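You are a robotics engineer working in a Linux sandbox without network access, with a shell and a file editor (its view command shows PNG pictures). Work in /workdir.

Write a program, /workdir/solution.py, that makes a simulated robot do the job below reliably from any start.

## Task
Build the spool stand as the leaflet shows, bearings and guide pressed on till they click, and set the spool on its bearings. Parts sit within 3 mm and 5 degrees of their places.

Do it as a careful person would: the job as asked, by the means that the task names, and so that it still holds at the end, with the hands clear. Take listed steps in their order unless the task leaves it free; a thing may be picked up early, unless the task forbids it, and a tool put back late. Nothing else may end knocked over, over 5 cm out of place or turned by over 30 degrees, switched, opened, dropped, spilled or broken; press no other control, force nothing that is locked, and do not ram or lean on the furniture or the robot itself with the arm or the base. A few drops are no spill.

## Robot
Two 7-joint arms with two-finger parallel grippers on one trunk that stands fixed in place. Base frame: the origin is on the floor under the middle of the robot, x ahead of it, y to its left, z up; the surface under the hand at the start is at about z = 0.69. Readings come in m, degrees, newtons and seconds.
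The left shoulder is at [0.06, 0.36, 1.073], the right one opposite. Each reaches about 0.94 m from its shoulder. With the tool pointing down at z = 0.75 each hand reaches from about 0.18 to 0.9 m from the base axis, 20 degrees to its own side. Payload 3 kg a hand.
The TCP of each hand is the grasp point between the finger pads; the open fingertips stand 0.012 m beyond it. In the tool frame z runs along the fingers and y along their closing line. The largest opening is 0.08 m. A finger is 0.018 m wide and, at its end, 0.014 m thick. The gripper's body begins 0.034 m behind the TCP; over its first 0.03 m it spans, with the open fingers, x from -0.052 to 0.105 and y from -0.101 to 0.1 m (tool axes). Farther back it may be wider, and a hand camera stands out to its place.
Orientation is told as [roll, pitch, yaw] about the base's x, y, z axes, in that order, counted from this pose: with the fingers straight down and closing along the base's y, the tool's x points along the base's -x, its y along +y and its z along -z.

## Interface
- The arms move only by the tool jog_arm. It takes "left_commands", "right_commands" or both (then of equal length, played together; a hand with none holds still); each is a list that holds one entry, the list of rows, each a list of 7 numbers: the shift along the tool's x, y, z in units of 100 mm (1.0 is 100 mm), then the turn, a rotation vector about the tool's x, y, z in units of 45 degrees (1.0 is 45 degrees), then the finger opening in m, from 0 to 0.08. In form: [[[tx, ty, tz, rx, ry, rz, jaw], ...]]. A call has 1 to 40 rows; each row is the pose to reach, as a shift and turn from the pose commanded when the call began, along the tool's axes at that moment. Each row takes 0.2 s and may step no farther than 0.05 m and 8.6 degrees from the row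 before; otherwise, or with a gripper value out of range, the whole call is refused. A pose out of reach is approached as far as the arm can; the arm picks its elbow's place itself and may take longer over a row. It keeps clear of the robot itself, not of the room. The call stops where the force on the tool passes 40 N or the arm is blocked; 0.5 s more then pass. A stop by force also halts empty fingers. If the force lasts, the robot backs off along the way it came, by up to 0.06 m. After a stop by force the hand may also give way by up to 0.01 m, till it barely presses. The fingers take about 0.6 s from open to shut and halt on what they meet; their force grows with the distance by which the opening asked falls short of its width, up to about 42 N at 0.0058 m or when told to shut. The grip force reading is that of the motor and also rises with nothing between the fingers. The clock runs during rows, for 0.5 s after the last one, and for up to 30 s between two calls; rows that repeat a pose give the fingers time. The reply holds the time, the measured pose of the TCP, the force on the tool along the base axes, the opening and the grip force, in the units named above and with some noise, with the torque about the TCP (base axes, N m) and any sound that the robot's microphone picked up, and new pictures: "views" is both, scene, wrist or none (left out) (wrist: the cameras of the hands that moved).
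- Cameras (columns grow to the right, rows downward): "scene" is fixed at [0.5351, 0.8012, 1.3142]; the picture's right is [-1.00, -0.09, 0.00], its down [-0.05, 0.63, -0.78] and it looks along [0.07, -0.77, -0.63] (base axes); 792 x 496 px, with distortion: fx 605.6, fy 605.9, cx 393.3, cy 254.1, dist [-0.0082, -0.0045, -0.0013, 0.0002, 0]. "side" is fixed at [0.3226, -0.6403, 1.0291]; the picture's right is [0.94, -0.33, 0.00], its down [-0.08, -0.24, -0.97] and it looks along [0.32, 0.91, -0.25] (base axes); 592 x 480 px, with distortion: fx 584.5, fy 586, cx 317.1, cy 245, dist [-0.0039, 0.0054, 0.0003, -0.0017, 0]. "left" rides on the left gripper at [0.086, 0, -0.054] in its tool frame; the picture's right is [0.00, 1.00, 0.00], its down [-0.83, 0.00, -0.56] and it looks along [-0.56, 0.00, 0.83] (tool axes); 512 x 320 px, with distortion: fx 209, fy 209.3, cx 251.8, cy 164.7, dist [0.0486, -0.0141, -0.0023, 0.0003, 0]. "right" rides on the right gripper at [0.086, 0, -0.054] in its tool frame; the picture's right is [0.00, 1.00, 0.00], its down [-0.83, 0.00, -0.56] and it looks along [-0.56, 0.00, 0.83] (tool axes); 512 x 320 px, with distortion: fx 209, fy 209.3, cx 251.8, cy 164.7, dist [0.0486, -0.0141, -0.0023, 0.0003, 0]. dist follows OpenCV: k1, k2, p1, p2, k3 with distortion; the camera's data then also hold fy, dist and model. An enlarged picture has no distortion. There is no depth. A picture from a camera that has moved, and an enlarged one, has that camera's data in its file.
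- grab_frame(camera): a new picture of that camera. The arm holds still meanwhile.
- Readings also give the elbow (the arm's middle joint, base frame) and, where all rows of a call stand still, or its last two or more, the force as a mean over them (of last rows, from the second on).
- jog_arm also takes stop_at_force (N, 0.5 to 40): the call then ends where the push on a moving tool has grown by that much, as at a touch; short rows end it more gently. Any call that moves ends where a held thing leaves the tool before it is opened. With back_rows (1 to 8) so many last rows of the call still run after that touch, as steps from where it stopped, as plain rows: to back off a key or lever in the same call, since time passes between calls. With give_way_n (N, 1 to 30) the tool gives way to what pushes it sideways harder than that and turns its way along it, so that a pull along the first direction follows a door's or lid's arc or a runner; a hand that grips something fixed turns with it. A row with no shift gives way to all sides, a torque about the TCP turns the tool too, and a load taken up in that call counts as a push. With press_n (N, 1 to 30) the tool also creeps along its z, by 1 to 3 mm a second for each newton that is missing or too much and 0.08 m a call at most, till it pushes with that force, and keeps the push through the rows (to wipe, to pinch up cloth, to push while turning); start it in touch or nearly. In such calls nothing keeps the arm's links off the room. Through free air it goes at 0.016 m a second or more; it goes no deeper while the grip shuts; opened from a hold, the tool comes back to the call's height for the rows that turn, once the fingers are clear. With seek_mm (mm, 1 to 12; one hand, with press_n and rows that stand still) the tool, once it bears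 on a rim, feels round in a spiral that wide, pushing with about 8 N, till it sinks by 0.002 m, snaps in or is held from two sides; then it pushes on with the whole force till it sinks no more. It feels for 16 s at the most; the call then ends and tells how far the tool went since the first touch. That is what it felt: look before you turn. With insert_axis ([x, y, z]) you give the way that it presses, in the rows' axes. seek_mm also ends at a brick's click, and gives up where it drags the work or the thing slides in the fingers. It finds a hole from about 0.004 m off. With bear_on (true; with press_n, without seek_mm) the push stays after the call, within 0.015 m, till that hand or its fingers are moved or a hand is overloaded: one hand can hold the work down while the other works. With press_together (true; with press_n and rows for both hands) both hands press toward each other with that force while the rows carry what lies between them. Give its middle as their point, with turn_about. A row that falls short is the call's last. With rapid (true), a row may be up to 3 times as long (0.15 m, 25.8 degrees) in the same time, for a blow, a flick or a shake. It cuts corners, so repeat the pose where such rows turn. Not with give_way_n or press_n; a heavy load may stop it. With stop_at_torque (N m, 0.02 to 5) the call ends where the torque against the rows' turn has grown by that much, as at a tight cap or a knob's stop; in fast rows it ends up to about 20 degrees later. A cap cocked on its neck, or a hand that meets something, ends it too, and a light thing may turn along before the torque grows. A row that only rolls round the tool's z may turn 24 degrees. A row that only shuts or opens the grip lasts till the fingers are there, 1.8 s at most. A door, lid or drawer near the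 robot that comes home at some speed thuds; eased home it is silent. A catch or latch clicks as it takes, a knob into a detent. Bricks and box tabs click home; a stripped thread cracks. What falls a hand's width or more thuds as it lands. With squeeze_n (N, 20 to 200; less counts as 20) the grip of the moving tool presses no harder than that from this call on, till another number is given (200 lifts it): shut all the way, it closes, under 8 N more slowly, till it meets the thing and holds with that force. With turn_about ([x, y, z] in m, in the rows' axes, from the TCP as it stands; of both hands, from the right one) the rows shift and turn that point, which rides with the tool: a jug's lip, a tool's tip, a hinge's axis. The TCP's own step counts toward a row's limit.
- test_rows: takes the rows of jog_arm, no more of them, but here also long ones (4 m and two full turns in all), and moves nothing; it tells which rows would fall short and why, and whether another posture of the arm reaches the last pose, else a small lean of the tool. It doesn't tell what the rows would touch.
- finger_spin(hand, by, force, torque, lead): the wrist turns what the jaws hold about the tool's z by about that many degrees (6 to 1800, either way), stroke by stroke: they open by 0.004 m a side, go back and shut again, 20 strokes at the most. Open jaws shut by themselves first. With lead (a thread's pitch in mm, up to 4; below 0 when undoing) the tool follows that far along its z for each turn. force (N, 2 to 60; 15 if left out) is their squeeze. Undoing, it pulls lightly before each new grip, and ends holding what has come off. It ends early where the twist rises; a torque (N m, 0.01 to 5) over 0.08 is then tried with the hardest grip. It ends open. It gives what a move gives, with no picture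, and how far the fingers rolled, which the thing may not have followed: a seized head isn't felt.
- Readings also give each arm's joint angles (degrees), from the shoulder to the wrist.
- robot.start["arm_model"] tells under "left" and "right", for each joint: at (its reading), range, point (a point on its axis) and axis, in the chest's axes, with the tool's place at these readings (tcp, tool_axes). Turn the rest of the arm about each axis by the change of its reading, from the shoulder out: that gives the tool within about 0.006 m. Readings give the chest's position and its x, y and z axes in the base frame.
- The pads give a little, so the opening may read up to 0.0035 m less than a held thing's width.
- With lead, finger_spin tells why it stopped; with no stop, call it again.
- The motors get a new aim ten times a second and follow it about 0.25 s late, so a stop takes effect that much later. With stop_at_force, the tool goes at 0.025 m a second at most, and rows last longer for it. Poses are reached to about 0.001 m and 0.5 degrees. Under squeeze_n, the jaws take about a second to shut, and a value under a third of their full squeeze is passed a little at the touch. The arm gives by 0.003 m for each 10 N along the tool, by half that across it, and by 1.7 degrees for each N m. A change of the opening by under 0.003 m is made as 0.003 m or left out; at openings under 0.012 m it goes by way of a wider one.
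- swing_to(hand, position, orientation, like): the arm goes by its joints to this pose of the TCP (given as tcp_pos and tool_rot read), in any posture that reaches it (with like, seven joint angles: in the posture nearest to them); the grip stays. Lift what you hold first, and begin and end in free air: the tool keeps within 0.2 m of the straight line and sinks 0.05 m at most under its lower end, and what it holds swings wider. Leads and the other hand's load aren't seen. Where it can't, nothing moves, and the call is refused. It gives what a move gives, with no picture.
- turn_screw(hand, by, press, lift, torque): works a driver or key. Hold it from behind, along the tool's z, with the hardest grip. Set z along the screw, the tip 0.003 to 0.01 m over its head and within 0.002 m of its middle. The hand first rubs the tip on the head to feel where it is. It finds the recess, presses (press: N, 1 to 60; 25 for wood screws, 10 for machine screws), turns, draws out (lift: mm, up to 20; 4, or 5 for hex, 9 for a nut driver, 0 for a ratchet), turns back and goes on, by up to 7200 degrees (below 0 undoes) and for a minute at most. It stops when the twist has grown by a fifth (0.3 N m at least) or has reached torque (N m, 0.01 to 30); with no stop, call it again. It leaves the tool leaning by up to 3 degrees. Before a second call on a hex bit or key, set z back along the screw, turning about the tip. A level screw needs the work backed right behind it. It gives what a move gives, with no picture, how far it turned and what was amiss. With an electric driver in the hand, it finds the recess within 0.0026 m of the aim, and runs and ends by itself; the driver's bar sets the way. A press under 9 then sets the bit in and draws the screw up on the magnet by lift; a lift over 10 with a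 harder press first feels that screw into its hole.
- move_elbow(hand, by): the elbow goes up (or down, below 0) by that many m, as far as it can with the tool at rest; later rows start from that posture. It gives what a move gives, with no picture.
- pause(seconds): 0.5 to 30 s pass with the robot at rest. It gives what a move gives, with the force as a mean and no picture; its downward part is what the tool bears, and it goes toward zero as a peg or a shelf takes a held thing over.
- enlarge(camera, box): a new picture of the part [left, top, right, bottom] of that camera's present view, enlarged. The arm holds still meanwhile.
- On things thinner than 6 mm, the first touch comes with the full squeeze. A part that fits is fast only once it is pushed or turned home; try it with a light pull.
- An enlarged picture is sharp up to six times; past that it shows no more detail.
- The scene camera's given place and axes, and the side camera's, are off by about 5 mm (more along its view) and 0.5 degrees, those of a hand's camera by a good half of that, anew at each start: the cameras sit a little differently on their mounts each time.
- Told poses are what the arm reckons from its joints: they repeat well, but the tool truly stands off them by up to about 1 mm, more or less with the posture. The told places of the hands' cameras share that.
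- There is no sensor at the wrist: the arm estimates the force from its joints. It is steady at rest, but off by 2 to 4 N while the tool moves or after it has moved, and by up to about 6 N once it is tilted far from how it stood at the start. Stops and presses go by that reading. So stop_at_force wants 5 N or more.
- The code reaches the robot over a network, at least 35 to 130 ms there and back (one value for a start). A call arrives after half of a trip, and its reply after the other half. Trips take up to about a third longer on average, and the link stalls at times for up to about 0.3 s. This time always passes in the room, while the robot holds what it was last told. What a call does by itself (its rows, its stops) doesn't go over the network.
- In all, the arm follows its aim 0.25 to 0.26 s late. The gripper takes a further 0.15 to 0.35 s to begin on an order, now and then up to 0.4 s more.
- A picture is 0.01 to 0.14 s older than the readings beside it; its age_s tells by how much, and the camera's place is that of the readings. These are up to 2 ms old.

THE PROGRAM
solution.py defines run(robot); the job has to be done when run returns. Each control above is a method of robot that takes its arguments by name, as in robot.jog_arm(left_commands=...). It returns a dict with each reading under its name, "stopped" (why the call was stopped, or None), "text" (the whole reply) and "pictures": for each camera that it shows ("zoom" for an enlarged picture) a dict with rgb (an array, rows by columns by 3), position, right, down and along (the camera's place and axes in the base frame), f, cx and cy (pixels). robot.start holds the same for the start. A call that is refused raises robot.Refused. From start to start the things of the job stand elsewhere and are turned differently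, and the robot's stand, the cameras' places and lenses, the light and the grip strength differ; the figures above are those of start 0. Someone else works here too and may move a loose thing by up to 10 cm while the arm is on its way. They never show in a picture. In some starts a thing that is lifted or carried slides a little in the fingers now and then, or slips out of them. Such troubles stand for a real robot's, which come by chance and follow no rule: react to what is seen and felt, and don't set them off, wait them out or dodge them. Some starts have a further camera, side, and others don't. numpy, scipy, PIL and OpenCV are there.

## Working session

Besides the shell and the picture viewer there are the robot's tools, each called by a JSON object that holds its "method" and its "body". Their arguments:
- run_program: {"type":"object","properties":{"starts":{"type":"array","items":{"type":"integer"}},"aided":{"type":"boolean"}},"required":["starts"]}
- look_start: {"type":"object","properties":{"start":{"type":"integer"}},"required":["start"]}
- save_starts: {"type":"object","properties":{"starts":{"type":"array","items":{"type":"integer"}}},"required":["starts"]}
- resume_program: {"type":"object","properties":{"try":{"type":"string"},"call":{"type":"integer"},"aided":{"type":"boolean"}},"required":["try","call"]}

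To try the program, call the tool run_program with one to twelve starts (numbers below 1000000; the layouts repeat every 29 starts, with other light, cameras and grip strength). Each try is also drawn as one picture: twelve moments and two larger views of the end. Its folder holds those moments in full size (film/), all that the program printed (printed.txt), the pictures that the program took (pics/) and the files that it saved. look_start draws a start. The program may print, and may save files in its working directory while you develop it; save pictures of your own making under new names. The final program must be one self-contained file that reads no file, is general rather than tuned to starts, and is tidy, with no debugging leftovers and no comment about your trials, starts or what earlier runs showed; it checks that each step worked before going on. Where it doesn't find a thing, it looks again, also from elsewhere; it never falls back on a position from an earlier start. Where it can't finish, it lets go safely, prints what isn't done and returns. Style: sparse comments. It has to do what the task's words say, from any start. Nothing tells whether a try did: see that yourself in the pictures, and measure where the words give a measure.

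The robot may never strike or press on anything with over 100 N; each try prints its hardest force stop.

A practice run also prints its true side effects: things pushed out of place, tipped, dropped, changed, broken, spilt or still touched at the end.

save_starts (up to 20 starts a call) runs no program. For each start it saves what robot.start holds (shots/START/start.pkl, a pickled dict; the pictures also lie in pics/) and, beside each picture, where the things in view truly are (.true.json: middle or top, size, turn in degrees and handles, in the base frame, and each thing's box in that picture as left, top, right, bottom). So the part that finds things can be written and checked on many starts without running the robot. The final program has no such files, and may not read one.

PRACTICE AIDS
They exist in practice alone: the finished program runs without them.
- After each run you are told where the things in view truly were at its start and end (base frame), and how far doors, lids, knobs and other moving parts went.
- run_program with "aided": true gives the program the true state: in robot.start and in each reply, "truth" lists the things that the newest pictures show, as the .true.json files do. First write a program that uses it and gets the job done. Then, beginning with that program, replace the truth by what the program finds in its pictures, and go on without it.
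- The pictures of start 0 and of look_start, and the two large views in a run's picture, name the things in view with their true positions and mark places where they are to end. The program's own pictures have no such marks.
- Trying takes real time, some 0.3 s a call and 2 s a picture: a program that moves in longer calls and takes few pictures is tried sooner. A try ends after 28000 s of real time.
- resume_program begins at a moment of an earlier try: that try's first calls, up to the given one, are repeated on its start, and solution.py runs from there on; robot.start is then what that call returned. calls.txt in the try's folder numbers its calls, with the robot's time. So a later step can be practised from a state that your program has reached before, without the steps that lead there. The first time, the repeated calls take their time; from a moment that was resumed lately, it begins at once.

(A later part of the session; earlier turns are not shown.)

```bash
cd /workdir; ls; wc -l src/*; cat src/c_arm.py src/d_room.py
```

```text
dev
pics
runs
shots
solution.py
src
start0
tools_summary.py
  124 src/a_geom.py
  270 src/b_vision.py
  181 src/c_arm.py
  113 src/d_room.py
  174 src/e_survey.py
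  248 src/f_hands.py
   42 src/g_push.py
  605 src/h_job.py
    4 src/z_run.py
 1761 total


# ---------------------------------------------------------------- one arm

def finger_shape(jaw):
    shape, face = Shape(), (1, 0, -1)
    for side in (-1, 1):
        def y(beyond):
            return side * (jaw / 2 + beyond)
        shape.line((0.00918, y(0.0035), 0.00938), (0.00918, y(0.0085), 0.00938), face, (0, 0, -1), Shape.STEP, MM)
        shape.line((0.00918, y(0.00934), 0.008), (0.00918, y(0.00934), -0.005), face, (0, -side, 0), Shape.STEP, 1.3 * MM)
        shape.line((-0.00918, y(0.0035), -0.00533), (-0.00918, y(0.0075), -0.00533), face, (1, 0, 0), Shape.STEP, MM)
    return shape


class Arm:
    def __init__(self, robot, name, readings):
        self.robot, self.name, self.readings = robot, name, readings
        model = robot.start["arm_model"][name]
        self.zero, self.range = np.array(model["at"]), np.array(model["range"])
        self.axes, self.points = unit(model["axis"]), np.array(model["point"])
        self.home = pose(Rotation.from_matrix(np.transpose(model["tool_axes"])).as_matrix(), model["tcp"])
        self.chest = pose(np.transpose(robot.start["chest axes"]), robot.start["chest position"])
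        self.shoulder = put(self.chest, self.points[0])
        self.aim, self.jaw = self.pose, min(self.width, OPEN)
        self.mount, self.white, self.load, self.sounds = CAMERA, np.ones(3), None, ""

    def read(self, key):
        return np.array(self.readings[f"{self.name}_{key}"], float)

    @property
    def pose(self):
        rot = Rotation.from_euler("xyz", self.read("tool_rot"), degrees=True).as_matrix()
        return pose(rot, self.read("tcp_pos")) @ DOWN

    @property
    def width(self):
        return float(self.read("gripper_width"))

    def forward(self, q):
        """Tool poses, joint axes and joint points for rows of joint angles."""
        chain, axes, points = np.tile(self.chest, (len(q), 1, 1)), [], []
        for angle, axis, point in zip(np.radians(q - self.zero).T, self.axes, self.points):
            axes.append(chain[:, :3, :3] @ axis)
            points.append(chain[:, :3, :3] @ point + chain[:, :3, 3])
            step = np.tile(np.eye(4), (len(q), 1, 1))
            step[:, :3, :3] = Rotation.from_rotvec(np.outer(angle, axis)).as_matrix()
            step[:, :3, 3] = point - step[:, :3, :3] @ point
            chain = chain @ step
        return chain @ self.home, np.stack(axes, 1), np.stack(points, 1)

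    def solve(self, poses, any_roll=False):
        """Elbow-up joint angles for tool poses, their joint points, and the room left to any limit (degrees)."""
        poses = np.array(poses).reshape(-1, 4, 4)
        q, used = np.tile([0.0, 20, 0, 100, 0, 60, 0], (len(poses), 1)), [0, 1, 3, 4, 5]
        way = poses[:, :3, 3] - 0.2 * poses[:, :3, 2] - self.shoulder
        q[:, 0] = np.degrees(np.arctan2(way[:, 1], way[:, 0])) * np.sign(self.axes[0, 2])
        for _ in range(22):
            tool, axes, points = self.forward(q)
            tip, z = tool[:, None, :3, 3], tool[:, None, :3, 2]
            error = np.concatenate([poses[:, :3, 3] - tip[:, 0], 0.3 * (poses[:, :3, 2] - z[:, 0])], 1)
            jac = np.concatenate([np.cross(axes, tip - points), 0.3 * np.cross(axes, z)], 2)[:, used]
            step = np.degrees(np.linalg.solve(jac @ jac.transpose(0, 2, 1) + 4e-4 * np.eye(5), jac @ error[..., None])[..., 0])
            q[:, used] += step / np.maximum(abs(step).max(1, keepdims=True) / 20, 1)
            q[:, 3] = q[:, 3].clip(STRETCHED - 8, None)
        x, wanted, middle = tool[:, :3, 0], poses[:, :3, 0], self.range[6].mean()
        roll = np.degrees(np.arctan2((np.cross(x, wanted) * axes[:, 6]).sum(1), (x * wanted).sum(1)))
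        q[:, 6] = middle + wrap(roll - middle)
        room = np.minimum(q - self.range[:, 0], self.range[:, 1] - q)[:, :6 if any_roll else 7]
        room = np.minimum(room.min(1), q[:, 3] - STRETCHED)
        return q, points, np.where(np.linalg.norm(error, axis=1) < 0.002, room, -90)

    def play(self, path, **options):
        """Plays poses as rows and tells whether the touch that was asked for ended them."""
        while path:
            back = inv(self.aim)
            steps = list(itertools.takewhile(lambda s: np.linalg.norm(s[3:]) < 2.8, (untwist(back @ p) for p in path[:40])))
            rows = [[*map(float, s[:3] * 10), *map(float, np.degrees(s[3:]) / 45), float(self.jaw)] for s in steps]
            reply = self.robot.jog_arm(**{self.name + "_commands": [rows]}, **options)
            self.readings.update(reply)
            self.sounds += str(reply.get("heard") or "")
            played, path = [self.aim, *path[:len(rows)]], path[len(rows):]
            self.aim = played[-1]
            if reply["stopped"]:
                self.aim = min(stepped(played, 0.0003), key=lambda p: np.dot(apart(p, self.pose), (1, 0.0003)))
            if self.load and self.width < self.held - 0.003:
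                kind, self.load = self.load.kind, None
                raise Trouble(f"the {kind} slipped out of the {self.name} hand")
            if reply["stopped"]:
                if "stop_at_force" not in options:
                    raise Trouble(f"the {self.name} arm was stopped: {reply['stopped']}")
                return True
        return False

    def feel(self, *targets, step, **options):
        """A move that may meet something and stay off its target."""
        return self.play(stepped([self.aim, *targets], step) + [targets[-1]], **options)

    def move(self, *targets, step=0.035):
        """A move through free air, corrected till the hand is there."""
        for _ in range(3):
            self.play(stepped([self.aim, *targets], step) + [targets[-1]] * 2)
            far, turned = apart(self.aim, self.pose)
            if far < 0.0012 and turned < 1:
                return
            self.aim, targets = self.pose, targets[-1:]
        if far > 0.005 or turned > 3:
            raise Trouble(f"the {self.name} arm fell short")

    def track(self, target):
        """Close poses on the straight way to the target, turned as by evenly turning joints."""
        q0, q1 = self.read("joint angles"), self.solve(target)[0][0]
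        share = np.linspace(0, 1, int(max(abs(q1 - q0).max() / 5, apart(self.aim, target)[0] / 0.018)) + 2)
        poses = self.forward(q0 + np.outer(share, q1 - q0))[0]
        poses[0], poses[-1] = self.aim, target
        poses[:, :3, 3] = np.linspace(self.aim[:3, 3], target[:3, 3], len(poses))
        return poses

    def lift_elbow(self):
        self.readings.update(self.robot.move_elbow(hand=self.name, by=0.2))
        self.aim = self.pose

    def grip(self, jaw):
        self.jaw, self.load = jaw, None
        self.play([self.aim] * 3)
        return self.width

    def take(self, kind, at, low, high):
        """Shuts the fingers on a thing at this pose; their opening has to come to rest between low and high."""
        self.held = self.grip(0)
        if not low < self.held < high:
            raise Trouble(f"the {self.name} hand did not get hold of the {kind}")
        self.load = Thing(kind, inv(self.pose) @ at)

    def photo(self, points=None, margin=0.008):
        """An enlarged picture that shows these points, or the whole view."""
        view = Picture(self.robot.start["pictures"][self.name], self.pose, self.mount)
        low, high = np.zeros(2), view.size
        if points is not None:
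            points = np.reshape(points, (-1, 3))
            uv = view.project(points)
            pad = margin * view.f / np.linalg.norm(points - view.camera[:3, 3], axis=1).min()
            low, high = (uv.min(0) - pad).clip(0, view.size), (uv.max(0) + pad).clip(0, view.size)
            half = view.size * np.clip(((high - low) / view.size).max(), 1 / 6, 1) / 2
            middle = ((low + high) / 2).clip(half, view.size - half)
            low, high = middle - half, middle + half
        reply = self.robot.enlarge(camera=self.name, box=[int(round(v)) for v in (*low, *high)])
        raw = reply["pictures"]["zoom"]
        rot = Rotation.from_matrix(np.stack([raw["right"], raw["down"], raw["along"]], 1)).as_matrix()
        hand = pose(rot @ CAMERA[:3, :3].T, self.pose[:3, 3])
        picture = Picture(raw, hand, self.mount, self.white)
        picture.hide_fingers(self.width)
        return picture

    def calibrate(self):
        """Finds how the camera sits on the hand from pictures of the fingers."""
        shots = []
        for jaw in (0.03, OPEN):
            shape = finger_shape(self.grip(jaw))
            picture = self.photo(shape.points(self.pose), 0.012)
            picture.hidden[:] = 0
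            shots.append((picture, shape))

        def remount(x):
            for picture, _ in shots:
                picture.mount = shift(*x[:3] * 3 * MM) @ CAMERA @ twist(np.r_[0, 0, 0, np.radians(x[3:] * 0.3)])

        def residuals(x):
            remount(x)
            return np.concatenate([misfit(p, p.hand, e) for (p, _), e in zip(shots, found)])

        offsets = grid(0.012, 0.012, 0.012, step=MM)
        score = sum(contrast(p, shape, p.hand, offsets, MM) for p, shape in shots)
        x = np.r_[-offsets[score.argmax()] / (3 * MM), 0, 0, 0]
        for reach in (0.002, 0.0015, 0.001, 0.0005):
            remount(x)
            found = [find_edges(p, shape, p.hand, reach) for p, shape in shots]
            x = refine(residuals, x, 1.0)
        if (abs(residuals(x)) < 1).sum() < 0.5 * sum(e[3] for e in found):
            raise Trouble(f"the {self.name} camera does not show the fingers clearly")
        self.mount = shots[0][0].mount


# ---------------------------------------------------------------- what the hands have to keep off

def block(x0, x1, y0, y1, z0, z1, step=0.007):
    spans = ((x0, x1), (y0, y1), (z0, z1))
    points = np.array(list(itertools.product(*(np.linspace(a, b, int((b - a) / step) + 2) for a, b in spans))))
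    return points[np.isclose(points[:, :, None], spans).any((1, 2))]


def drum(radius, z0, z1, step=0.007):
    points = block(-radius, radius, -radius, radius, z0, z1, step)
    points[:, :2] *= np.minimum(1, radius / (np.linalg.norm(points[:, :2], axis=1, keepdims=True) + 1e-9))
    return points


def frame_cloud(filled):
    """A frame's points, with a bearing on those of its pins that are filled."""
    plate = [FRAME.points(np.eye(4))[::2], block(-0.05, 0.05, 0.006, 0.014, -0.004, 0.004, 0.01)]
    return np.concatenate(plate + [drum(0.011 if full else 0.004, 0.005, 0.015) + pin for pin, full in zip(PINS, filled)])


PEGS, PINS = (-0.106, -0.053, 0, 0.053, 0.106), [np.array([x, PIN_Y, 0]) for x in (-PIN_X, PIN_X)]
CLOUDS = {
    "base": block(-0.084, 0.084, -0.043, 0.043, -BASE_HEIGHT, 0, 0.009),
    "frame": frame_cloud((True, True)),
    "bearing": drum(0.011, -0.007, 0),
    "board": np.concatenate([block(-0.128, 0.128, -0.02, 0.02, -0.004, 0, 0.009), [(x, 0, 0.014) for x in PEGS]]),
    "guide": np.concatenate([block(-0.005, 0.005, -0.005, 0.005, 0, 0.056), block(-0.005, 0.005, -0.011, 0.011, 0.056, 0.078)]),
    "spool": put(turn("x", 90), drum(0.07, -0.023, 0.023, 0.01)),
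    "cradle": block(-0.05, 0.05, -0.03, 0.03, 0, 0.018, 0.009),
    "leaflet": block(0, 0, -0.23, 0.23, 0, 0.3, 0.012),
}


class Thing:
    """A thing at a pose, with the parts that are built onto it (at poses in its own axes).

    Unless it is askew, it is known to rest level at its first height."""

    def __init__(self, kind, at, askew=False):
        self.kind, self.at, self.askew, self.parts = kind, at, askew, []
        self.height, self.points = at[2, 3], CLOUDS[kind]

    @property
    def place(self):
        return self.at[:3, 3]

    @property
    def level(self):
        return self.at if self.askew else flat(*self.place[:2], self.height, bearing_of(self.at[:3, 0]))

    @property
    def cloud(self):
        return put(self.at, np.concatenate([self.points] + [part.cloud for part in self.parts]))


def hand_boxes(jaw):
    """Boxes (low corner, high corner) round the fingers, the gripper's body and its camera."""
    boxes = [((-0.022, -0.104, -0.05), (0.022, 0.104, -0.034)), ((-0.032, -0.104, -0.105), (0.032, 0.104, -0.05)),
             ((-0.052, -0.018, -0.08), (0, 0.018, -0.036)), ((0, -0.024, -0.092), (0.107, 0.024, -0.036))]
    for inner, outer, z0, z1 in ((0, 0.015, -0.008, 0.012), (0.002, 0.022, -0.021, -0.008), (0.006, 0.029, -0.034, -0.021)):
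        boxes += [((-0.01, jaw / 2 + inner, z0), (0.01, jaw / 2 + outer, z1)),
                  ((-0.01, -jaw / 2 - outer, z0), (0.01, -jaw / 2 - inner, z1))]
    return np.array(boxes)


def inset(outline, points):
    """How far points lie inside a convex outline."""
    return -(np.asarray(points)[..., :2] @ outline.equations[:, :2].T + outline.equations[:, 2]).max(-1)


class Room:
    def __init__(self):
        self.things, self.top = [], None

    def all(self, *kinds):
        return [thing for thing in self.things if thing.kind in kinds]

    def one(self, kind):
        if not self.all(kind):
            raise Trouble(f"no {kind} is in sight")
        return self.all(kind)[0]

    def tree(self, skip=()):
        """The points of all things but these, and but what they rest on."""
        points = np.concatenate([t.cloud for t in self.things if t not in skip] + [[(9.0, 9.0, 9.0)]])
        return cKDTree(points[points[:, 2] > min((t.cloud[:, 2].min() + 0.003 * (1 + t.askew) for t in skip), default=0)])

    def distance(self, points, things):
        """Level distance from points to the nearest of these things."""
        cloud = np.concatenate([thing.cloud for thing in things] + [[(9.0, 9.0, 9.0)]])
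        return cKDTree(cloud[:, :2]).query(np.asarray(points)[..., :2])[0]

    def clearance(self, arm, poses, jaw, skip=(), any_roll=False, limit=0.02):
        """For each tool pose, the gap (up to limit) between the things and the arm with its load; -1 out of reach."""
        poses, tree, boxes = np.array(poses).reshape(-1, 4, 4), self.tree(skip), hand_boxes(jaw)
        _, joints, room = arm.solve(poses, any_roll)
        middle, half = boxes.mean(1), (boxes[:, 1] - boxes[:, 0]) / 2
        load, gaps = arm.load.cloud if arm.load else None, np.full(len(poses), -1.0)
        for k in np.flatnonzero(room > 0):
            at, (elbow, wrist) = poses[k], joints[k, 3:5]
            balls = np.array([put(at, (0, 0, -0.125)), put(at, (0, 0, -0.2)), wrist, 0.8 * wrist + 0.2 * elbow])
            gap = (tree.query(balls, distance_upper_bound=0.11)[0] - (0.05, 0.065, 0.085, 0.07)).min()
            near = put(inv(at), tree.data[tree.query_ball_point(put(at, (0, 0, -0.045)), 0.13 + limit)])
            near = near[near[:, 2] < 0.012 + limit]
            if len(near):
                gap = min(gap, np.linalg.norm((abs(near[:, None] - middle) - half).clip(0), axis=2).min())
            if arm.load:
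                gap = min(gap, tree.query(put(at, load), distance_upper_bound=limit)[0].min())
            height = put(at, middle)[:, 2] - half @ abs(at[2, :3]) - TABLE
            gaps[k] = min(gap, height[:4].min(), limit) if height[4:].min() > -0.002 else 0
        return gaps
```

```bash
cd /workdir; cat src/f_hands.py
```

```text
# ---------------------------------------------------------------- looking, reaching, picking, pressing

AGREEMENT = {"base": 0.35, "frame": 0.45, "bearing": 0.55, "guide": 0.3, "spool": 0.3}


def round_grasps(middle, depth):
    """Grasps from all round on an upright cylinder, whose middle comes this far beyond the TCP."""
    return [hold(middle, yaw, lean) @ shift(0.0075 * np.sin(np.radians(lean)), 0, -depth)
            for lean in (0, 7, 14, 22, 30, 37) for yaw in range(0, 360, 15)]


def tools_for(thing, grasps, jaw):
    """Tool poses for grasps on a thing; where its pose is unsure, nearly level ones are levelled and kept off the table."""
    tools, tips = [thing.level @ grasp for grasp in grasps], grid(0.01, 0, 0, step=0.01) + (0, jaw / 2 + 0.015, 0.012)
    for k, tool in enumerate(tools if thing.askew and thing.kind != "frame" else ()):
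        slope = np.degrees(np.arcsin(tool[2, 1].clip(-1, 1)))
        if abs(slope) < 8:
            tool = shift(*tool[:3, 3]) @ turn(np.cross(UP, tool[:3, 1]), slope) @ pose(tool[:3, :3])
            tools[k] = raised(tool, np.clip(TABLE - put(tool, tips)[:, 2].min(), 0, 0.004))
    return tools


def fit_bearing(picture, guess, spans, slack):
    """Like fit, after a search within these spans. The metal may look brighter or darker than the even seal."""
    offsets = grid(*spans, step=0.6 * MM)
    score = contrast(picture, BEARING, guess, offsets)
    if score.max() < 0.4:
        return guess, 0.0
    at, plain = guess @ shift(*offsets[score > score.max() - 0.04].mean(0)), copy.copy(picture)
    light, plain.hidden, fits = cv2.GaussianBlur(picture.rgb.mean(-1), None, 0.7), 0 * picture.hidden, []
    seal = np.median(picture.sample(picture.project(put(at, circle(0.0076, 24) @ [X, Y])), light))
    for full in (200, 70, 25):
        plain.rgb = np.dstack([20 + 600 * (abs(light - seal) / full).clip(0, 1)] * 3)
        fits.append(fit(plain, BEARING, at, slack, 0.0015))
    return max(fits, key=lambda f: f[1])


def any_bearing(picture, near, reach):
    """Like fit_bearing, for one that may lie tilted or at another height."""
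    view, offsets = unit(near - picture.camera[:3, 3]), grid(reach, reach, 0, step=0.8 * MM)
    guesses = [twist(np.r_[near + view * deeper, np.radians(tilt)]) for deeper in (-0.012, -0.005, 0.002, 0.009)
               for tilt in grid(30, 30, 0, step=10) if np.linalg.norm(tilt) < 35]
    guesses.sort(key=lambda at: -contrast(picture, BEARING, at, offsets).max())
    fits = [fit_bearing(picture, at, (reach, reach, 0), (0.003, 0.003, 0.003, 8, 8, 0)) for at in guesses[:6]]
    return max(fits, key=lambda f: f[1] - 0.002 * tilt_of(f[0]))


class Missing(Trouble):
    """A close look did not show a thing where it was expected."""


class NoRoom(Trouble):
    """A hand cannot get at a place."""


class Hands:
    def __init__(self, robot):
        readings = dict(robot.start)
        self.arms = self.left, self.right = Arm(robot, "left", readings), Arm(robot, "right", readings)
        self.room, self.mishaps = Room(), (Trouble, robot.Refused, ValueError)

    def costs(self, arm, poses, jaw, skip=(), least=0.003):
        """Low for tool poses that are good to come down on: clear, well within reach and upright."""
        poses = np.array(poses)
        gaps = self.room.clearance(arm, [drawn_off(p, h) for h in (0, 0.025, 0.05) for p in poses], jaw, skip)
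        gaps = gaps.reshape(3, -1).min(0)
        q, _, room = arm.solve(poses)
        cost = (180 - tilt_of(poses) + 0.02 * abs(q[:, 6] - arm.read("joint angles")[6])
                + 1.2 * (18 - room).clip(0) + 3000 * (0.013 - gaps).clip(0))
        return np.where(gaps < least, np.inf, cost)

    def best(self, arm, poses, jaw, skip=()):
        costs = self.costs(arm, poses, jaw, skip)
        if np.isinf(costs.min()):
            raise NoRoom(f"the {arm.name} hand has no room there")
        return int(costs.argmin())

    def detours(self, arm, track):
        """Bent versions of a track; first those that carry the load over bare table, well within its edges."""
        along = np.linspace(0, np.pi, len(track))
        aside = np.cross(UP, unit((track[-1] - track[0])[:3, 3] * (1, 1, 0)))
        ways = np.array([track[:, :3, 3] + np.outer(a * np.sin(along) + b * np.sin(2 * along), aside)
                         for a, b in grid(0.2, 0.08, step=0.04)])
        room = 0.03 + np.ptp(CLOUDS[arm.load.kind], axis=0).max() / 2
        risk = ((room - self.room.distance(ways, self.room.things)).clip(0) + 3 * (room + 0.03 - inset(self.room.top, ways)).clip(0)
                + 3 * (np.linalg.norm((ways - arm.shoulder)[..., :2], axis=-1) - 0.76).clip(0))
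        lengths = np.linalg.norm(np.diff(ways, axis=1), axis=-1)
        order = np.argsort((lengths * (1 + 60 * (risk[:, 1:] + risk[:, :-1]))).sum(1))
        return [np.array([pose(p[:3, :3], place) for p, place in zip(track, way)]) for way in ways[order[:2]]]

    def over_things(self, arm, track, jaw):
        """The track at heights that clear everything, or None. A load is kept low."""
        track, ends = track.copy(), track[[0, -1], 2, 3]
        heights, count = track[:, 2, 3], np.arange(len(track))
        if arm.load:
            heights[:] = TABLE + 0.02 - (track[:, 2, :3] @ arm.load.cloud.T).min(1)
        else:
            heights[:] = heights.clip(np.clip(ends[1], TABLE + 0.044, 0.9))
        heights[[0, -1]] = heights[[0, -1]].clip(ends)
        while heights.max() < 1.14:
            heights[:] = (heights - 0.018 * abs(count - count[:, None])).max(1)
            low = self.room.clearance(arm, track, jaw, any_roll=True) < 0.011
            if not low.any():
                return track
            heights[low] += 0.012

    def travel(self, arm, target, jaw=None):
        straight, jaw = arm.track(target), arm.jaw if arm.load or jaw is None else jaw
        tracks = self.detours(arm, straight) + [straight] if arm.load else [straight]
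        for track in (self.over_things(arm, track, max(arm.width, jaw)) for track in tracks):
            if track is not None:
                if jaw != arm.jaw:
                    arm.feel(track[0], step=0.03)
                    arm.jaw = jaw
                return arm.move(*track, target)
        raise NoRoom(f"the {arm.name} arm finds no clear way")

    def photo(self, arm, points=None, margin=0):
        picture = arm.photo(points, margin)
        for holder in self.arms:
            if holder.load:
                picture.hide(put(holder.pose, holder.load.cloud))
        return picture

    def see(self, arm, thing, reach=0.012):
        """Corrects the pose of a resting thing from a close picture, and returns the picture."""
        shape, guess, least = SHAPES[thing.kind], thing.level, AGREEMENT[thing.kind]
        picture = self.photo(arm, shape.points(guess), reach + 0.004)
        hidden, askew = picture.hidden.copy(), thing.askew
        for part in thing.parts:
            picture.hide(put(guess, part.cloud))
        if thing.kind == "bearing":
            at, share = fit_bearing(picture, guess, (reach, reach, 0), (0.002, 0.002, 0, 0, 0, 0))
            if share < 0.75:
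                tilted, more = any_bearing(picture, guess[:3, 3], reach)
                if more > share + 0.1:
                    at, share, askew = tilted, more, True
        elif askew:
            others = [shift(*offset) @ guess for offset in grid(2 * reach, 2 * reach, reach, step=reach)]
            at, share = fit_near(picture, shape, guess, (0.003, 0.003, 0.003, 3, 3, 3), reach / 2, others)
        else:
            at, share = fit_level(picture, shape, guess, reach)
        if share < least:
            raise Missing(f"the {thing.kind} is not where it was")
        thing.at, thing.askew, picture.hidden = at, askew, hidden
        return picture

    def examine(self, thing):
        """Finds a frame's or the guide's pose afresh from above, however it lies. Returns the picture."""
        arm, middle = self.left, thing.cloud.mean(0)
        tools = [hold((*middle[:2], TABLE + 0.17), yaw) for yaw in range(0, 360, 30)]
        self.travel(arm, tools[self.best(arm, tools, OPEN)], OPEN)
        picture = self.photo(arm, grid(0.085, 0.085, 0, step=0.085) + middle)
        for other in self.room.things:
            for part in other.parts:
                picture.hide(put(other.at, part.cloud))
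            if other.kind in (thing.kind, "leaflet") and other is not thing:
                picture.hide(other.cloud)
        at, share = any_pose(picture, thing.kind)
        if share < AGREEMENT[thing.kind]:
            raise Missing(f"the {thing.kind} is not to be made out")
        thing.at, thing.height = at, at[2, 3]
        return picture

    def see_load(self, arm):
        """Corrects the pose of what the hand holds. The pads keep it square to their closing line."""
        load, shape = arm.load, SHAPES[arm.load.kind]
        picture = arm.photo(shape.points(arm.pose @ load.at), 0.012)
        if load.kind == "bearing":
            square = turn("z", bearing_of(load.at[1, :3]))
            at, share = fit_bearing(picture, picture.hand @ load.at @ square, (0.0006, 0.006, 0.006), (MM, 0.003, 0.003, 4, 0, 0))
            at = at @ inv(square)
        else:
            across, (span, turns) = abs(load.at[1, :3]), (0.024, [0]) if load.kind == "spool" else (0.008, [-15, 0, 15])
            slid = [picture.hand @ shift(*by) @ turn("y", a) @ load.at for by in grid(span, 0, span, step=0.008) for a in turns]
            slack = np.r_[0.003 - 0.002 * across, 1 + 2.5 * across]
            at, share = fit_near(picture, shape, picture.hand @ load.at, slack, 0.007, slid)
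        if share < AGREEMENT[load.kind]:
            raise Trouble(f"the {load.kind} does not sit as it should in the {arm.name} hand")
        load.at = inv(picture.hand) @ at

    def lower(self, arm, target, force=10, step=0.004):
        """Goes down until it touches. Returns how far above the target the hand ends."""
        arm.feel(target, step=step, stop_at_force=force)
        return arm.pose[2, 3] - target[2, 3]

    def pick(self, arm, thing, grasps, jaw, widths):
        """Takes a thing by the best of these grasps (in the thing's axes) and lifts it."""
        for _ in range(2):
            k = self.best(arm, tools_for(thing, grasps, jaw), jaw, [thing])
            tool = tools_for(thing, grasps, jaw)[k]
            hover = thing.cloud[:, 2].max() + 0.03 - tool[2, 3]
            self.travel(arm, drawn_off(tool, hover), jaw)
            self.see(arm, thing)
            tool = tools_for(thing, grasps, jaw)[k]
            if np.isfinite(self.costs(arm, [tool], jaw, [thing])):
                break
        else:
            raise NoRoom(f"the {arm.name} hand has no room at the {thing.kind}")
        arm.move(drawn_off(tool, hover - 0.008))
        if self.lower(arm, tool) > 0.0025:
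            raise Trouble(f"the fingers touched something on their way to the {thing.kind}")
        arm.take(thing.kind, tool @ inv(grasps[k]), *widths)
        self.room.things.remove(thing)
        arm.feel(raised(arm.aim, 0.025), step=0.006)

    def hand_over(self, giver, taker, grasp, jaw, widths, release):
        self.see_load(giver)
        kind, at = giver.load.kind, giver.pose @ giver.load.at
        ready = at @ grasp @ shift(0, 0, -0.09)
        if apart(taker.aim, ready)[0] > 0.05:
            self.travel(taker, ready, jaw)
        taker.jaw = jaw
        taker.move(ready, at @ grasp @ shift(0, 0, -0.04))
        taker.feel(at @ grasp, step=0.005, stop_at_force=10)
        taker.take(kind, at, *widths)
        giver.grip(release)
        giver.move(giver.aim @ shift(0, 0, -0.09), step=0.02)

    def let_go(self, arm, jaw, rise=0.03):
        arm.grip(jaw)
        arm.feel(drawn_off(arm.aim, rise), step=0.01)

    def set_down(self, arm, places, skip=()):
        """Puts the load at the best of these poses."""
        jaw, tools = min(arm.width + 0.016, OPEN), [at @ inv(arm.load.at) for at in places]
        k = self.best(arm, [raised(tool, 0.008) for tool in tools], jaw, skip)
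        self.travel(arm, raised(tools[k], 0.02))
        self.lower(arm, raised(tools[k], -0.012), 6, 0.0015)
        self.room.things.append(Thing(arm.load.kind, places[k], tilt_of(places[k]) > 1))
        self.let_go(arm, jaw)

    def push_down(self, tool, force):
        """Pushes the left hand down to a pose with this force. Returns how far above it the hand stays."""
        beyond = 0.004 + force * 0.0006
        return self.lower(self.left, raised(tool, -beyond), force, MM) - beyond

    def press(self, top, yaws, jaw, force, thing):
        """Presses on a point of a thing with the fingertips."""
        arm, tools = self.left, [hold(top + UP * 0.012, yaw) for yaw in yaws]
        tool = tools[self.best(arm, tools, jaw, [thing])]
        self.travel(arm, raised(tool, 0.03), jaw)
        arm.move(raised(tool, 0.011), step=0.005)
        left_over = self.push_down(tool, force)
        arm.feel(raised(tool, 0.03), step=0.01)
        return left_over
```

```bash
cd /workdir; sed -n 1,330p src/h_job.py
```

```text
# ---------------------------------------------------------------- finding the things and getting them ready

REST = {"left": hold((0.45, 0.5, 1.0), 0), "right": hold((0.42, -0.48, 1.02), 0)}
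OVERVIEW = {"left": np.array([0.52, 0.24, 1.06]), "right": np.array([0.52, -0.12, 1.06])}
OTHER_VIEWS = ((0, 0, 0), (0, 0.08, 0), (0.04, -0.06, -0.02), (-0.03, 0.16, 0.02))
SPOTS = grid(0.25, 0.5, 0, step=0.01) + (0.65, 0.3, TABLE)


def frame_grasps(s):
    """The three holds that stand a lying frame up: by its waist's edges, by one end, and by its faces from above."""
    return (facing(-s * X, -UP, (0, 0.010, 0.0095)), facing(-s * Y, -s * X, (s * 0.05, 0.004, 0)),
            facing(-s * X, -Y, (-s * 0.016, 0.0205, 0)))


def edge_grasps(x, y, yaws=(0, 180), leans=(0, 20, -20, 40)):
    """Grasps across a frame's plate, which may slope a little between the fingers."""
    return [shift(x, y, 0) @ turn("x", slope) @ hold((0, 0, 0), yaw, lean) @ shift(0, 0, -0.0095 - abs(slope) * 0.00012)
            for slope in (0, 17, -17) for yaw in yaws for lean in leans]


def rescue_grasps(kind):
    """Sets of grasps for a part that lies anyhow, each with its opening and a cost."""
    if kind == "guide":
        def sets(lean, offset):
            grasp = shift(offset, 0, EYE) @ hold((0, 0, 0), 180, -lean)
            return [[turn("z", a) @ grasp @ flip for a in (b, b + 180) for flip in (np.eye(4), FLIP)] for b in (0, 90)]
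        return [(grasps, 0.036, cost) for lean, offset, cost in ((48, 0.0095, 0), (90, 0.0075, 70), (0, 0, 70))
                for grasps in sets(lean, offset)]
    faces = [flat(x, y, 0, yaw) @ facing(X, -Y, (0, 0.003, 0)) @ flip for x, y in ((0, 0.01), (-0.048, 0.012), (0.048, 0.012))
             for yaw in range(0, 360, 30) for flip in (np.eye(4), FLIP)]
    waist, lobes = edge_grasps(0, 0.01), edge_grasps(-PIN_X, 0.025) + edge_grasps(PIN_X, 0.025)
    pins = [g for pin in PINS for g in round_grasps(pin + UP * 0.0095, 0.0085)]
    return [(waist + [OVER @ g for g in waist], 0.036, 0), (lobes + [OVER @ g for g in lobes], 0.066, 10), (pins, 0.036, 5),
            (faces, 0.04, 10)]


def bearing_gaps(picture, at):
    """For each pin of a frame at this pose, how far its bearing stands off its seat; None where there is none."""
    seats = [at @ shift(*pin + UP * BEARING_TOP) for pin in PINS]
    fits = [fit_bearing(picture, seat @ shift(0, 0, 0.003), (0.001, 0.001, 0.005), (0.0003, 0.0003, 0.002, 0, 0, 0)) for seat in seats]
    return [(inv(seat) @ at)[2, 3] if share > AGREEMENT["bearing"] else None for seat, (at, share) in zip(seats, fits)]


class Bench(Hands):
    def __init__(self, robot):
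        super().__init__(robot)
        self.built, self.fitted, self.troubled, self.views = {}, False, False, itertools.cycle(OTHER_VIEWS)

    @property
    def base(self):
        return self.room.one("base")

    @property
    def seat(self):
        return self.base.level @ shift(SLOT_X, 0, SPOOL_HEIGHT)

    def calibrate(self):
        for arm in self.arms:
            arm.move(hold(OVERVIEW[arm.name] + (0.04, 0, -0.02), 0, 15))
            arm.calibrate()

    def overview(self):
        offset, pictures = next(self.views), []
        for arm in self.arms:
            self.travel(arm, hold(OVERVIEW[arm.name] + offset, 0), OPEN)
        for arm in self.arms:
            pictures.append(self.photo(arm))
            white = white_point(pictures[-1])
            pictures[-1].rgb, arm.white = (pictures[-1].rgb / white).astype(np.float32), arm.white * white
        return Survey(pictures)

    def look_round(self, closely=False):
        """Finds all things afresh; closely, also such as have fallen."""
        room, survey = self.room, self.overview()
        away = [part.kind for part in (*self.built.values(), self.left.load) if part]
        if room.top is None or survey.top.volume > room.top.volume:
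            room.top = survey.top
        spools, loaded = [], False
        if "spool" not in away and "guide" in self.built:
            spools = survey.spool(BASE_HEIGHT + SPOOL_HEIGHT)
            loaded = any(apart(spool.at, self.seat)[0] < 0.04 for spool in spools)
        if "spool" not in away and not loaded:
            spools = survey.spool(CRADLED)
        cradles = room.all("cradle") or [Thing("cradle", raised(spool.level, -CRADLED)) for spool in spools]
        for spool in spools:
            spool.askew = "guide" in self.built
        things = [survey.hide(thing) for thing in spools + cradles] + (survey.leaflet() or room.all("leaflet"))
        bases = room.all("base") if loaded else survey.base() or room.all("base")
        for base in bases:
            base.parts = self.built.values()
            if not loaded:
                self.orient(base)
            for part in base.parts:
                survey.hide(Thing(part.kind, base.at @ part.at))
        things += bases + survey.frames(2 - away.count("frame"))
        boards = survey.board() or room.all("board")
        if "guide" not in away:
            things += survey.guide(bearing_of(boards[0].at[:3, 0]) if boards else -90)
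        for board in boards:
            pegs = [board.at @ shift(x, 0, ON_PEG) for x in PEGS]
            things += [Thing("bearing", at) for at in pegs if room.distance(at[:3, 3], things) > 0.02] + [board]
        room.things = things
        for guide in room.all("guide"):
            try:
                self.see(min(self.arms, key=lambda arm: apart(arm.aim, guide.at)[0]), guide)
            except Missing:
                guide.askew = True
        self.travel(self.right, REST["right"])
        for thing in sorted(room.all("frame", "guide"), key=lambda thing: thing.askew):
            if not self.left.load and (thing.askew or closely and thing.kind == "frame"):
                self.make_out(thing)
        if closely and room.all("frame"):
            self.find_bearings()

    def orient(self, base):
        """Tells the base's two ends apart; once parts hide its holes, by how it stood before."""
        picture = self.photo(self.right if self.left.load else self.left, BASE.points(base.at), 0.015)
        ends = [base.level, base.level @ FLIP]
        if self.built:
            ends = [min(ends, key=lambda at: apart(at, self.base.at)[1])]
        fits = [fit(picture, BASE, at, (0.005, 0.005, 0, 0, 0, 3), 0.008) for at in ends]
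        base.at = max(fits, key=lambda f: f[1])[0]

    def find_bearings(self):
        """Adds the bearings that lie about, from steep, enlarged pictures of the whole table."""
        room, arm, offset = self.room, self.left, next(self.views) * np.array([1, 0.4, 0])
        for y, x in itertools.product((0.76, 0.52, 0.28, 0.04, -0.2), (0.54, 0.68, 0.82)):
            spots = grid(0.075, 0.125, 0, step=MM) + (x, y, TABLE + 0.012)
            spots = spots[inset(room.top, spots) > 0]
            if len(spots) < 100:
                continue
            way = (x, y, 1.0) + offset - arm.shoulder
            way[:2] *= min(1, 0.66 / np.linalg.norm(way[:2]))
            self.travel(arm, hold(arm.shoulder + way, 0), OPEN)
            picture = self.photo(arm, spots[::50], 0.012)
            for thing in room.all("leaflet"):
                picture.hide(thing.cloud)
            for part in self.built.values():
                picture.hide(put(self.base.at, part.cloud))
            for frame, pin in itertools.product(room.all("frame"), PINS):
                picture.hide(put(frame.at, drum(0.007, 0.011, 0.019) + pin))
            spots = spots[picture.shows(picture.project(spots), 10)]
            score = contrast(picture, BEARING, np.eye(4), spots) if len(spots) else np.zeros(1)
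            while score.max() > 0.5:
                spot = spots[score.argmax()]
                score[np.linalg.norm(spots - spot, axis=1) < 0.012] = 0
                self.add_bearing(picture, picture.project(spot))

    def add_bearing(self, picture, pixel):
        room = self.room
        for kinds, height in ((["base"], BASE_HEIGHT), (["frame"], PLATE), (["board"], BOARD_HEIGHT), ([], 0)):
            place = picture.on_level(pixel, TABLE + height + BEARING_HEIGHT)
            if room.distance(place, room.all(*kinds)) < 0.006:
                break
        near = {bearing: np.linalg.norm((bearing.place - place)[:2]) for bearing in room.all("bearing")}
        if min(near.values(), default=1) > 0.012:
            room.things = [thing for thing in room.things if near.get(thing, 1) > 0.021] + [Thing("bearing", shift(*place))]

    def make_out(self, thing):
        """Examines a part, and tells whether it is askew. A frame that hides its bearings lies on them."""
        picture = self.examine(thing)
        if thing.kind == "guide":
            thing.askew = tilt_of(thing.at) > 6
            return
        if put(inv(thing.at), picture.camera[:3, 3])[2] < 0:
            thing.at = thing.at @ OVER
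        thing.height = TABLE + PLATE / 2
        thing.askew = tilt_of(thing.at) > 4 or thing.place[2] > thing.height + 0.004
        if thing.askew and self.fitted and bearing_gaps(picture, thing.at) == [None, None]:
            thing.at = thing.at @ OVER

    def shortfall(self, spots, edge, reach, *keep_off):
        """By how much spots lack the room from the table's edge, the nearness and the distances from things."""
        lack = (edge - inset(self.room.top, spots)).clip(0)
        lack += (np.linalg.norm((spots - self.left.shoulder)[:, :2], axis=1) - reach).clip(0)
        return lack + sum((far - self.room.distance(spots, things)).clip(0) for far, things in keep_off)

    def workplaces(self):
        spots = SPOTS[SPOTS[:, 1] < 0.33]
        lack = self.shortfall(spots, 0.11, 0.68, (0.19, self.room.all("spool", "leaflet", "guide")), (0.14, self.room.all("board")))
        return spots[lack < lack.min() + 0.003]

    def base_way(self):
        """Where the base will be on its way to the nearest place to work on it."""
        base, goals = self.base, self.workplaces()
        way = min((goals - base.place) * (1, 1, 0), key=np.linalg.norm) * (not self.built)
        return [Thing("base", shift(*way * t) @ base.at) for t in np.linspace(0, 1, 6)]

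    def put_spool_away(self, arm):
        """Stands the spool on the nearest free spot; the right hand takes it back to the cradle."""
        if arm is self.right:
            cradle = self.room.one("cradle")
            places = [cradle.at @ flat(0, 0, CRADLED, yaw) @ turn("y", roll) for yaw in (0, 180) for roll in range(0, 360, 10)]
            return self.set_down(arm, places, [cradle])
        now = arm.pose @ arm.load.at
        lack = self.shortfall(SPOTS, 0.09, 0.68, (0.09, self.room.things))
        spot = SPOTS[(lack + 0.01 * np.linalg.norm(SPOTS - now[:3, 3], axis=1)).argmin()]
        level = facing(unit(np.cross(now[:3, 1] * (1, 1, 0), UP)), UP, spot + UP * 0.07)
        self.set_down(arm, [level @ turn("y", roll) for roll in range(0, 360, 10)])

    def put_away(self, arm):
        """Sets what the hand holds on a free spot, as near its proper way up as it can."""
        load = arm.load
        if load.kind == "spool":
            return self.put_spool_away(arm)
        room = 0.07 if load.kind == "bearing" else 0.13
        lack = self.shortfall(SPOTS, 0.095, 0.68, (1.45 * room, self.base_way()), (room, self.room.things))
        spot = SPOTS[(lack + 0.01 * np.linalg.norm(SPOTS - self.base.place, axis=1)).argmin()]
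        slopes = [turn(axis, angle * sign) for angle in (35, 50) for axis in "xy" for sign in (1, -1)]
        for stance in [np.eye(4), *(slopes if load.kind == "frame" else ()), pose((arm.pose @ load.at)[:3, :3])]:
            cloud = put(stance, CLOUDS[load.kind])
            places = [flat(*spot, yaw) @ shift(*-cloud.mean(0)[:2], -cloud[:, 2].min()) @ stance for yaw in range(0, 360, 15)]
            if load.kind == "frame" and tilt_of(stance) < 1:
                places = [at for at in places if arm.solve([at @ frame_grasps(s)[0] for s in (-1, 1)])[2].min() > 22] or places
            with contextlib.suppress(NoRoom):
                return self.set_down(arm, places)
        raise NoRoom(f"there is no room to set the {load.kind} down")

    def nudge(self, thing):
        """Pushes a thing that no grasp reaches toward the open."""
        arm, cloud, others = self.left, thing.cloud, [other for other in self.room.things if other is not thing]
        middle = np.r_[cloud.mean(0)[:2], max(TABLE, cloud[:, 2].min() - MM) + 0.015]

        def lack(way):
            return sum((self.shortfall(cloud + way * far, 0.06, 0.72, (0.12, others)) ** 4).mean() for far in (0.015, 0.03, 0.05))

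        for way in sorted(map(heading, range(0, 360, 15)), key=lack):
            back = ((cloud - middle) @ way)[abs((cloud - middle) @ np.cross(UP, way)) < 0.015].min()
            tools = [hold(middle + way * (back - 0.02), yaw) for yaw in range(0, 360, 30)]
            costs = self.costs(arm, tools, 0, least=MM)
            costs += sum(self.costs(arm, [shift(*way * far) @ tool for tool in tools], 0, [thing]) for far in (0.03, 0.06))
            if np.isfinite(costs.min()):
                self.travel(arm, raised(tools[costs.argmin()], 0.04), 0)
                self.lower(arm, tools[costs.argmin()], 6)
                arm.feel(shift(*way * 0.06) @ arm.aim, step=0.005, stop_at_force=10)
                arm.feel(raised(arm.aim, 0.04), step=0.01)
                thing.at = shift(*way * 0.05) @ thing.at
                return
        raise NoRoom(f"there is no getting at the {thing.kind}")

    def move_aside(self, thing):
        """Picks up a frame or the guide by any grasp and puts it on a free spot."""
        arm, sets = self.left, rescue_grasps(thing.kind)
        grasps, jaw, _ = min(sets, key=lambda s: self.costs(arm, tools_for(thing, *s[:2]), s[1], [thing]).min() + s[2])
        try:
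            self.pick(arm, thing, grasps, jaw, (0.004, jaw - 0.008))
        except NoRoom:
            self.nudge(thing)
            self.make_out(thing)
            return thing
        self.put_away(arm)
        moved = self.room.things[-1]
        if thing.askew or moved.askew:
            self.make_out(moved)
        return moved

    def waist_grasps(self, frame, s):
        if tilt_of(frame.level) < 90:
            return [frame_grasps(s)[0]]
        return [OVER @ g for g in edge_grasps(0, 0.01, [90 + 90 * s], [0])]

    def clear_frames(self):
        """Moves the frames aside that are in the base's way or hard to get at."""
        for frame in sorted(self.room.all("frame"), key=lambda frame: (-frame.place[2] * frame.askew, -frame.place[1])):
            for _ in range(2):
                cost = max(self.costs(self.left, [frame.level @ g for g in self.waist_grasps(frame, s)], 0.036, [frame]).min()
                           for s in (-1, 1))
                propped = frame.askew and tilt_of(frame.at) < 150
                if propped or cost > 12 or self.room.distance(frame.cloud, self.base_way()).min() < 0.06:
                    frame = self.move_aside(frame)
                if not propped:
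                    break

    def place_base(self):
        arm = self.left
        for _ in range(6):
            base, goals = self.base, self.workplaces()
            if self.built or np.linalg.norm((goals - base.place)[:, :2], axis=1).min() < 0.025:
                return
            hook, way = plan_tow(self.room, arm, goals)
            self.travel(arm, raised(base.level @ hook, 0.025), OPEN)
            self.see(arm, base)
            arm.move(raised(base.level @ hook, 0.004), step=0.008)
            if self.lower(arm, raised(base.level @ hook, -0.007), 6, MM) > 0.006:
                raise Trouble("the finger missed the base's slot")
            arm.feel(shift(*way) @ arm.aim, step=0.005, stop_at_force=18)
            arm.feel(raised(arm.aim, 0.03), step=0.01)
            self.look_round(self.fitted)
        raise Trouble("the base does not come within reach")

    def back_off(self, arm):
        if arm.load:
            arm.feel(raised(arm.aim, 0.02), step=0.005)
        elif arm.aim[2, 3] < 0.95:
            arm.grip(min(OPEN, arm.width + 0.012))
            arm.feel(arm.aim @ shift(0, 0, -0.06), step=0.015)
        arm.lift_elbow()

    def recover(self, keep_load):
        self.troubled = True
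        for arm in self.arms:
            self.back_off(arm)
        if self.right.load:
            self.travel(self.left, REST["left"])
            self.put_away(self.right)
        self.travel(self.right, REST["right"])
        if self.left.load and not keep_load:
            self.put_away(self.left)
        self.look_round(closely=not self.left.load)


# ---------------------------------------------------------------- the job

FRAME_FOOT = facing(X, Y, (0, 0, 0))
FRAME_MEETING, SPOOL_MEETING = hold((0.70, 0.24, 0.84), 260, -45), flat(0.66, 0.08, 0.9, 90)
INTO_SLOT = ((-2.5, 1, 1.4, 12, 5), (-2.5, 1, 2.4, 6, 5), (-2.5, 1, 3.4, 0, 5), (-2.5, -2, 3.8, 0, 5), (-2.5, 0.5, 4, 0, 5),
             (2.4, 0.5, 4, 0, 4), (2.4, 0.5, 5, 0, 0))
INTO_SOCKET = ((1.6, 1.6, 1.4, 12, 12), (1.6, 1.6, 2.4, 6, 6), (1.6, 1.6, 3.4, 0, 4), (1.6, 1.6, 4.9, 0, 0))
TRIES = 9


def spool_grasp(lean):
    return turn("y", lean / 2) @ hold((0, 0, 0.054), 0, lean / 2)


class Job(Bench):
    def fetch_bearing(self):
        """Takes the nearest bearing; first those that are not on a peg."""
```

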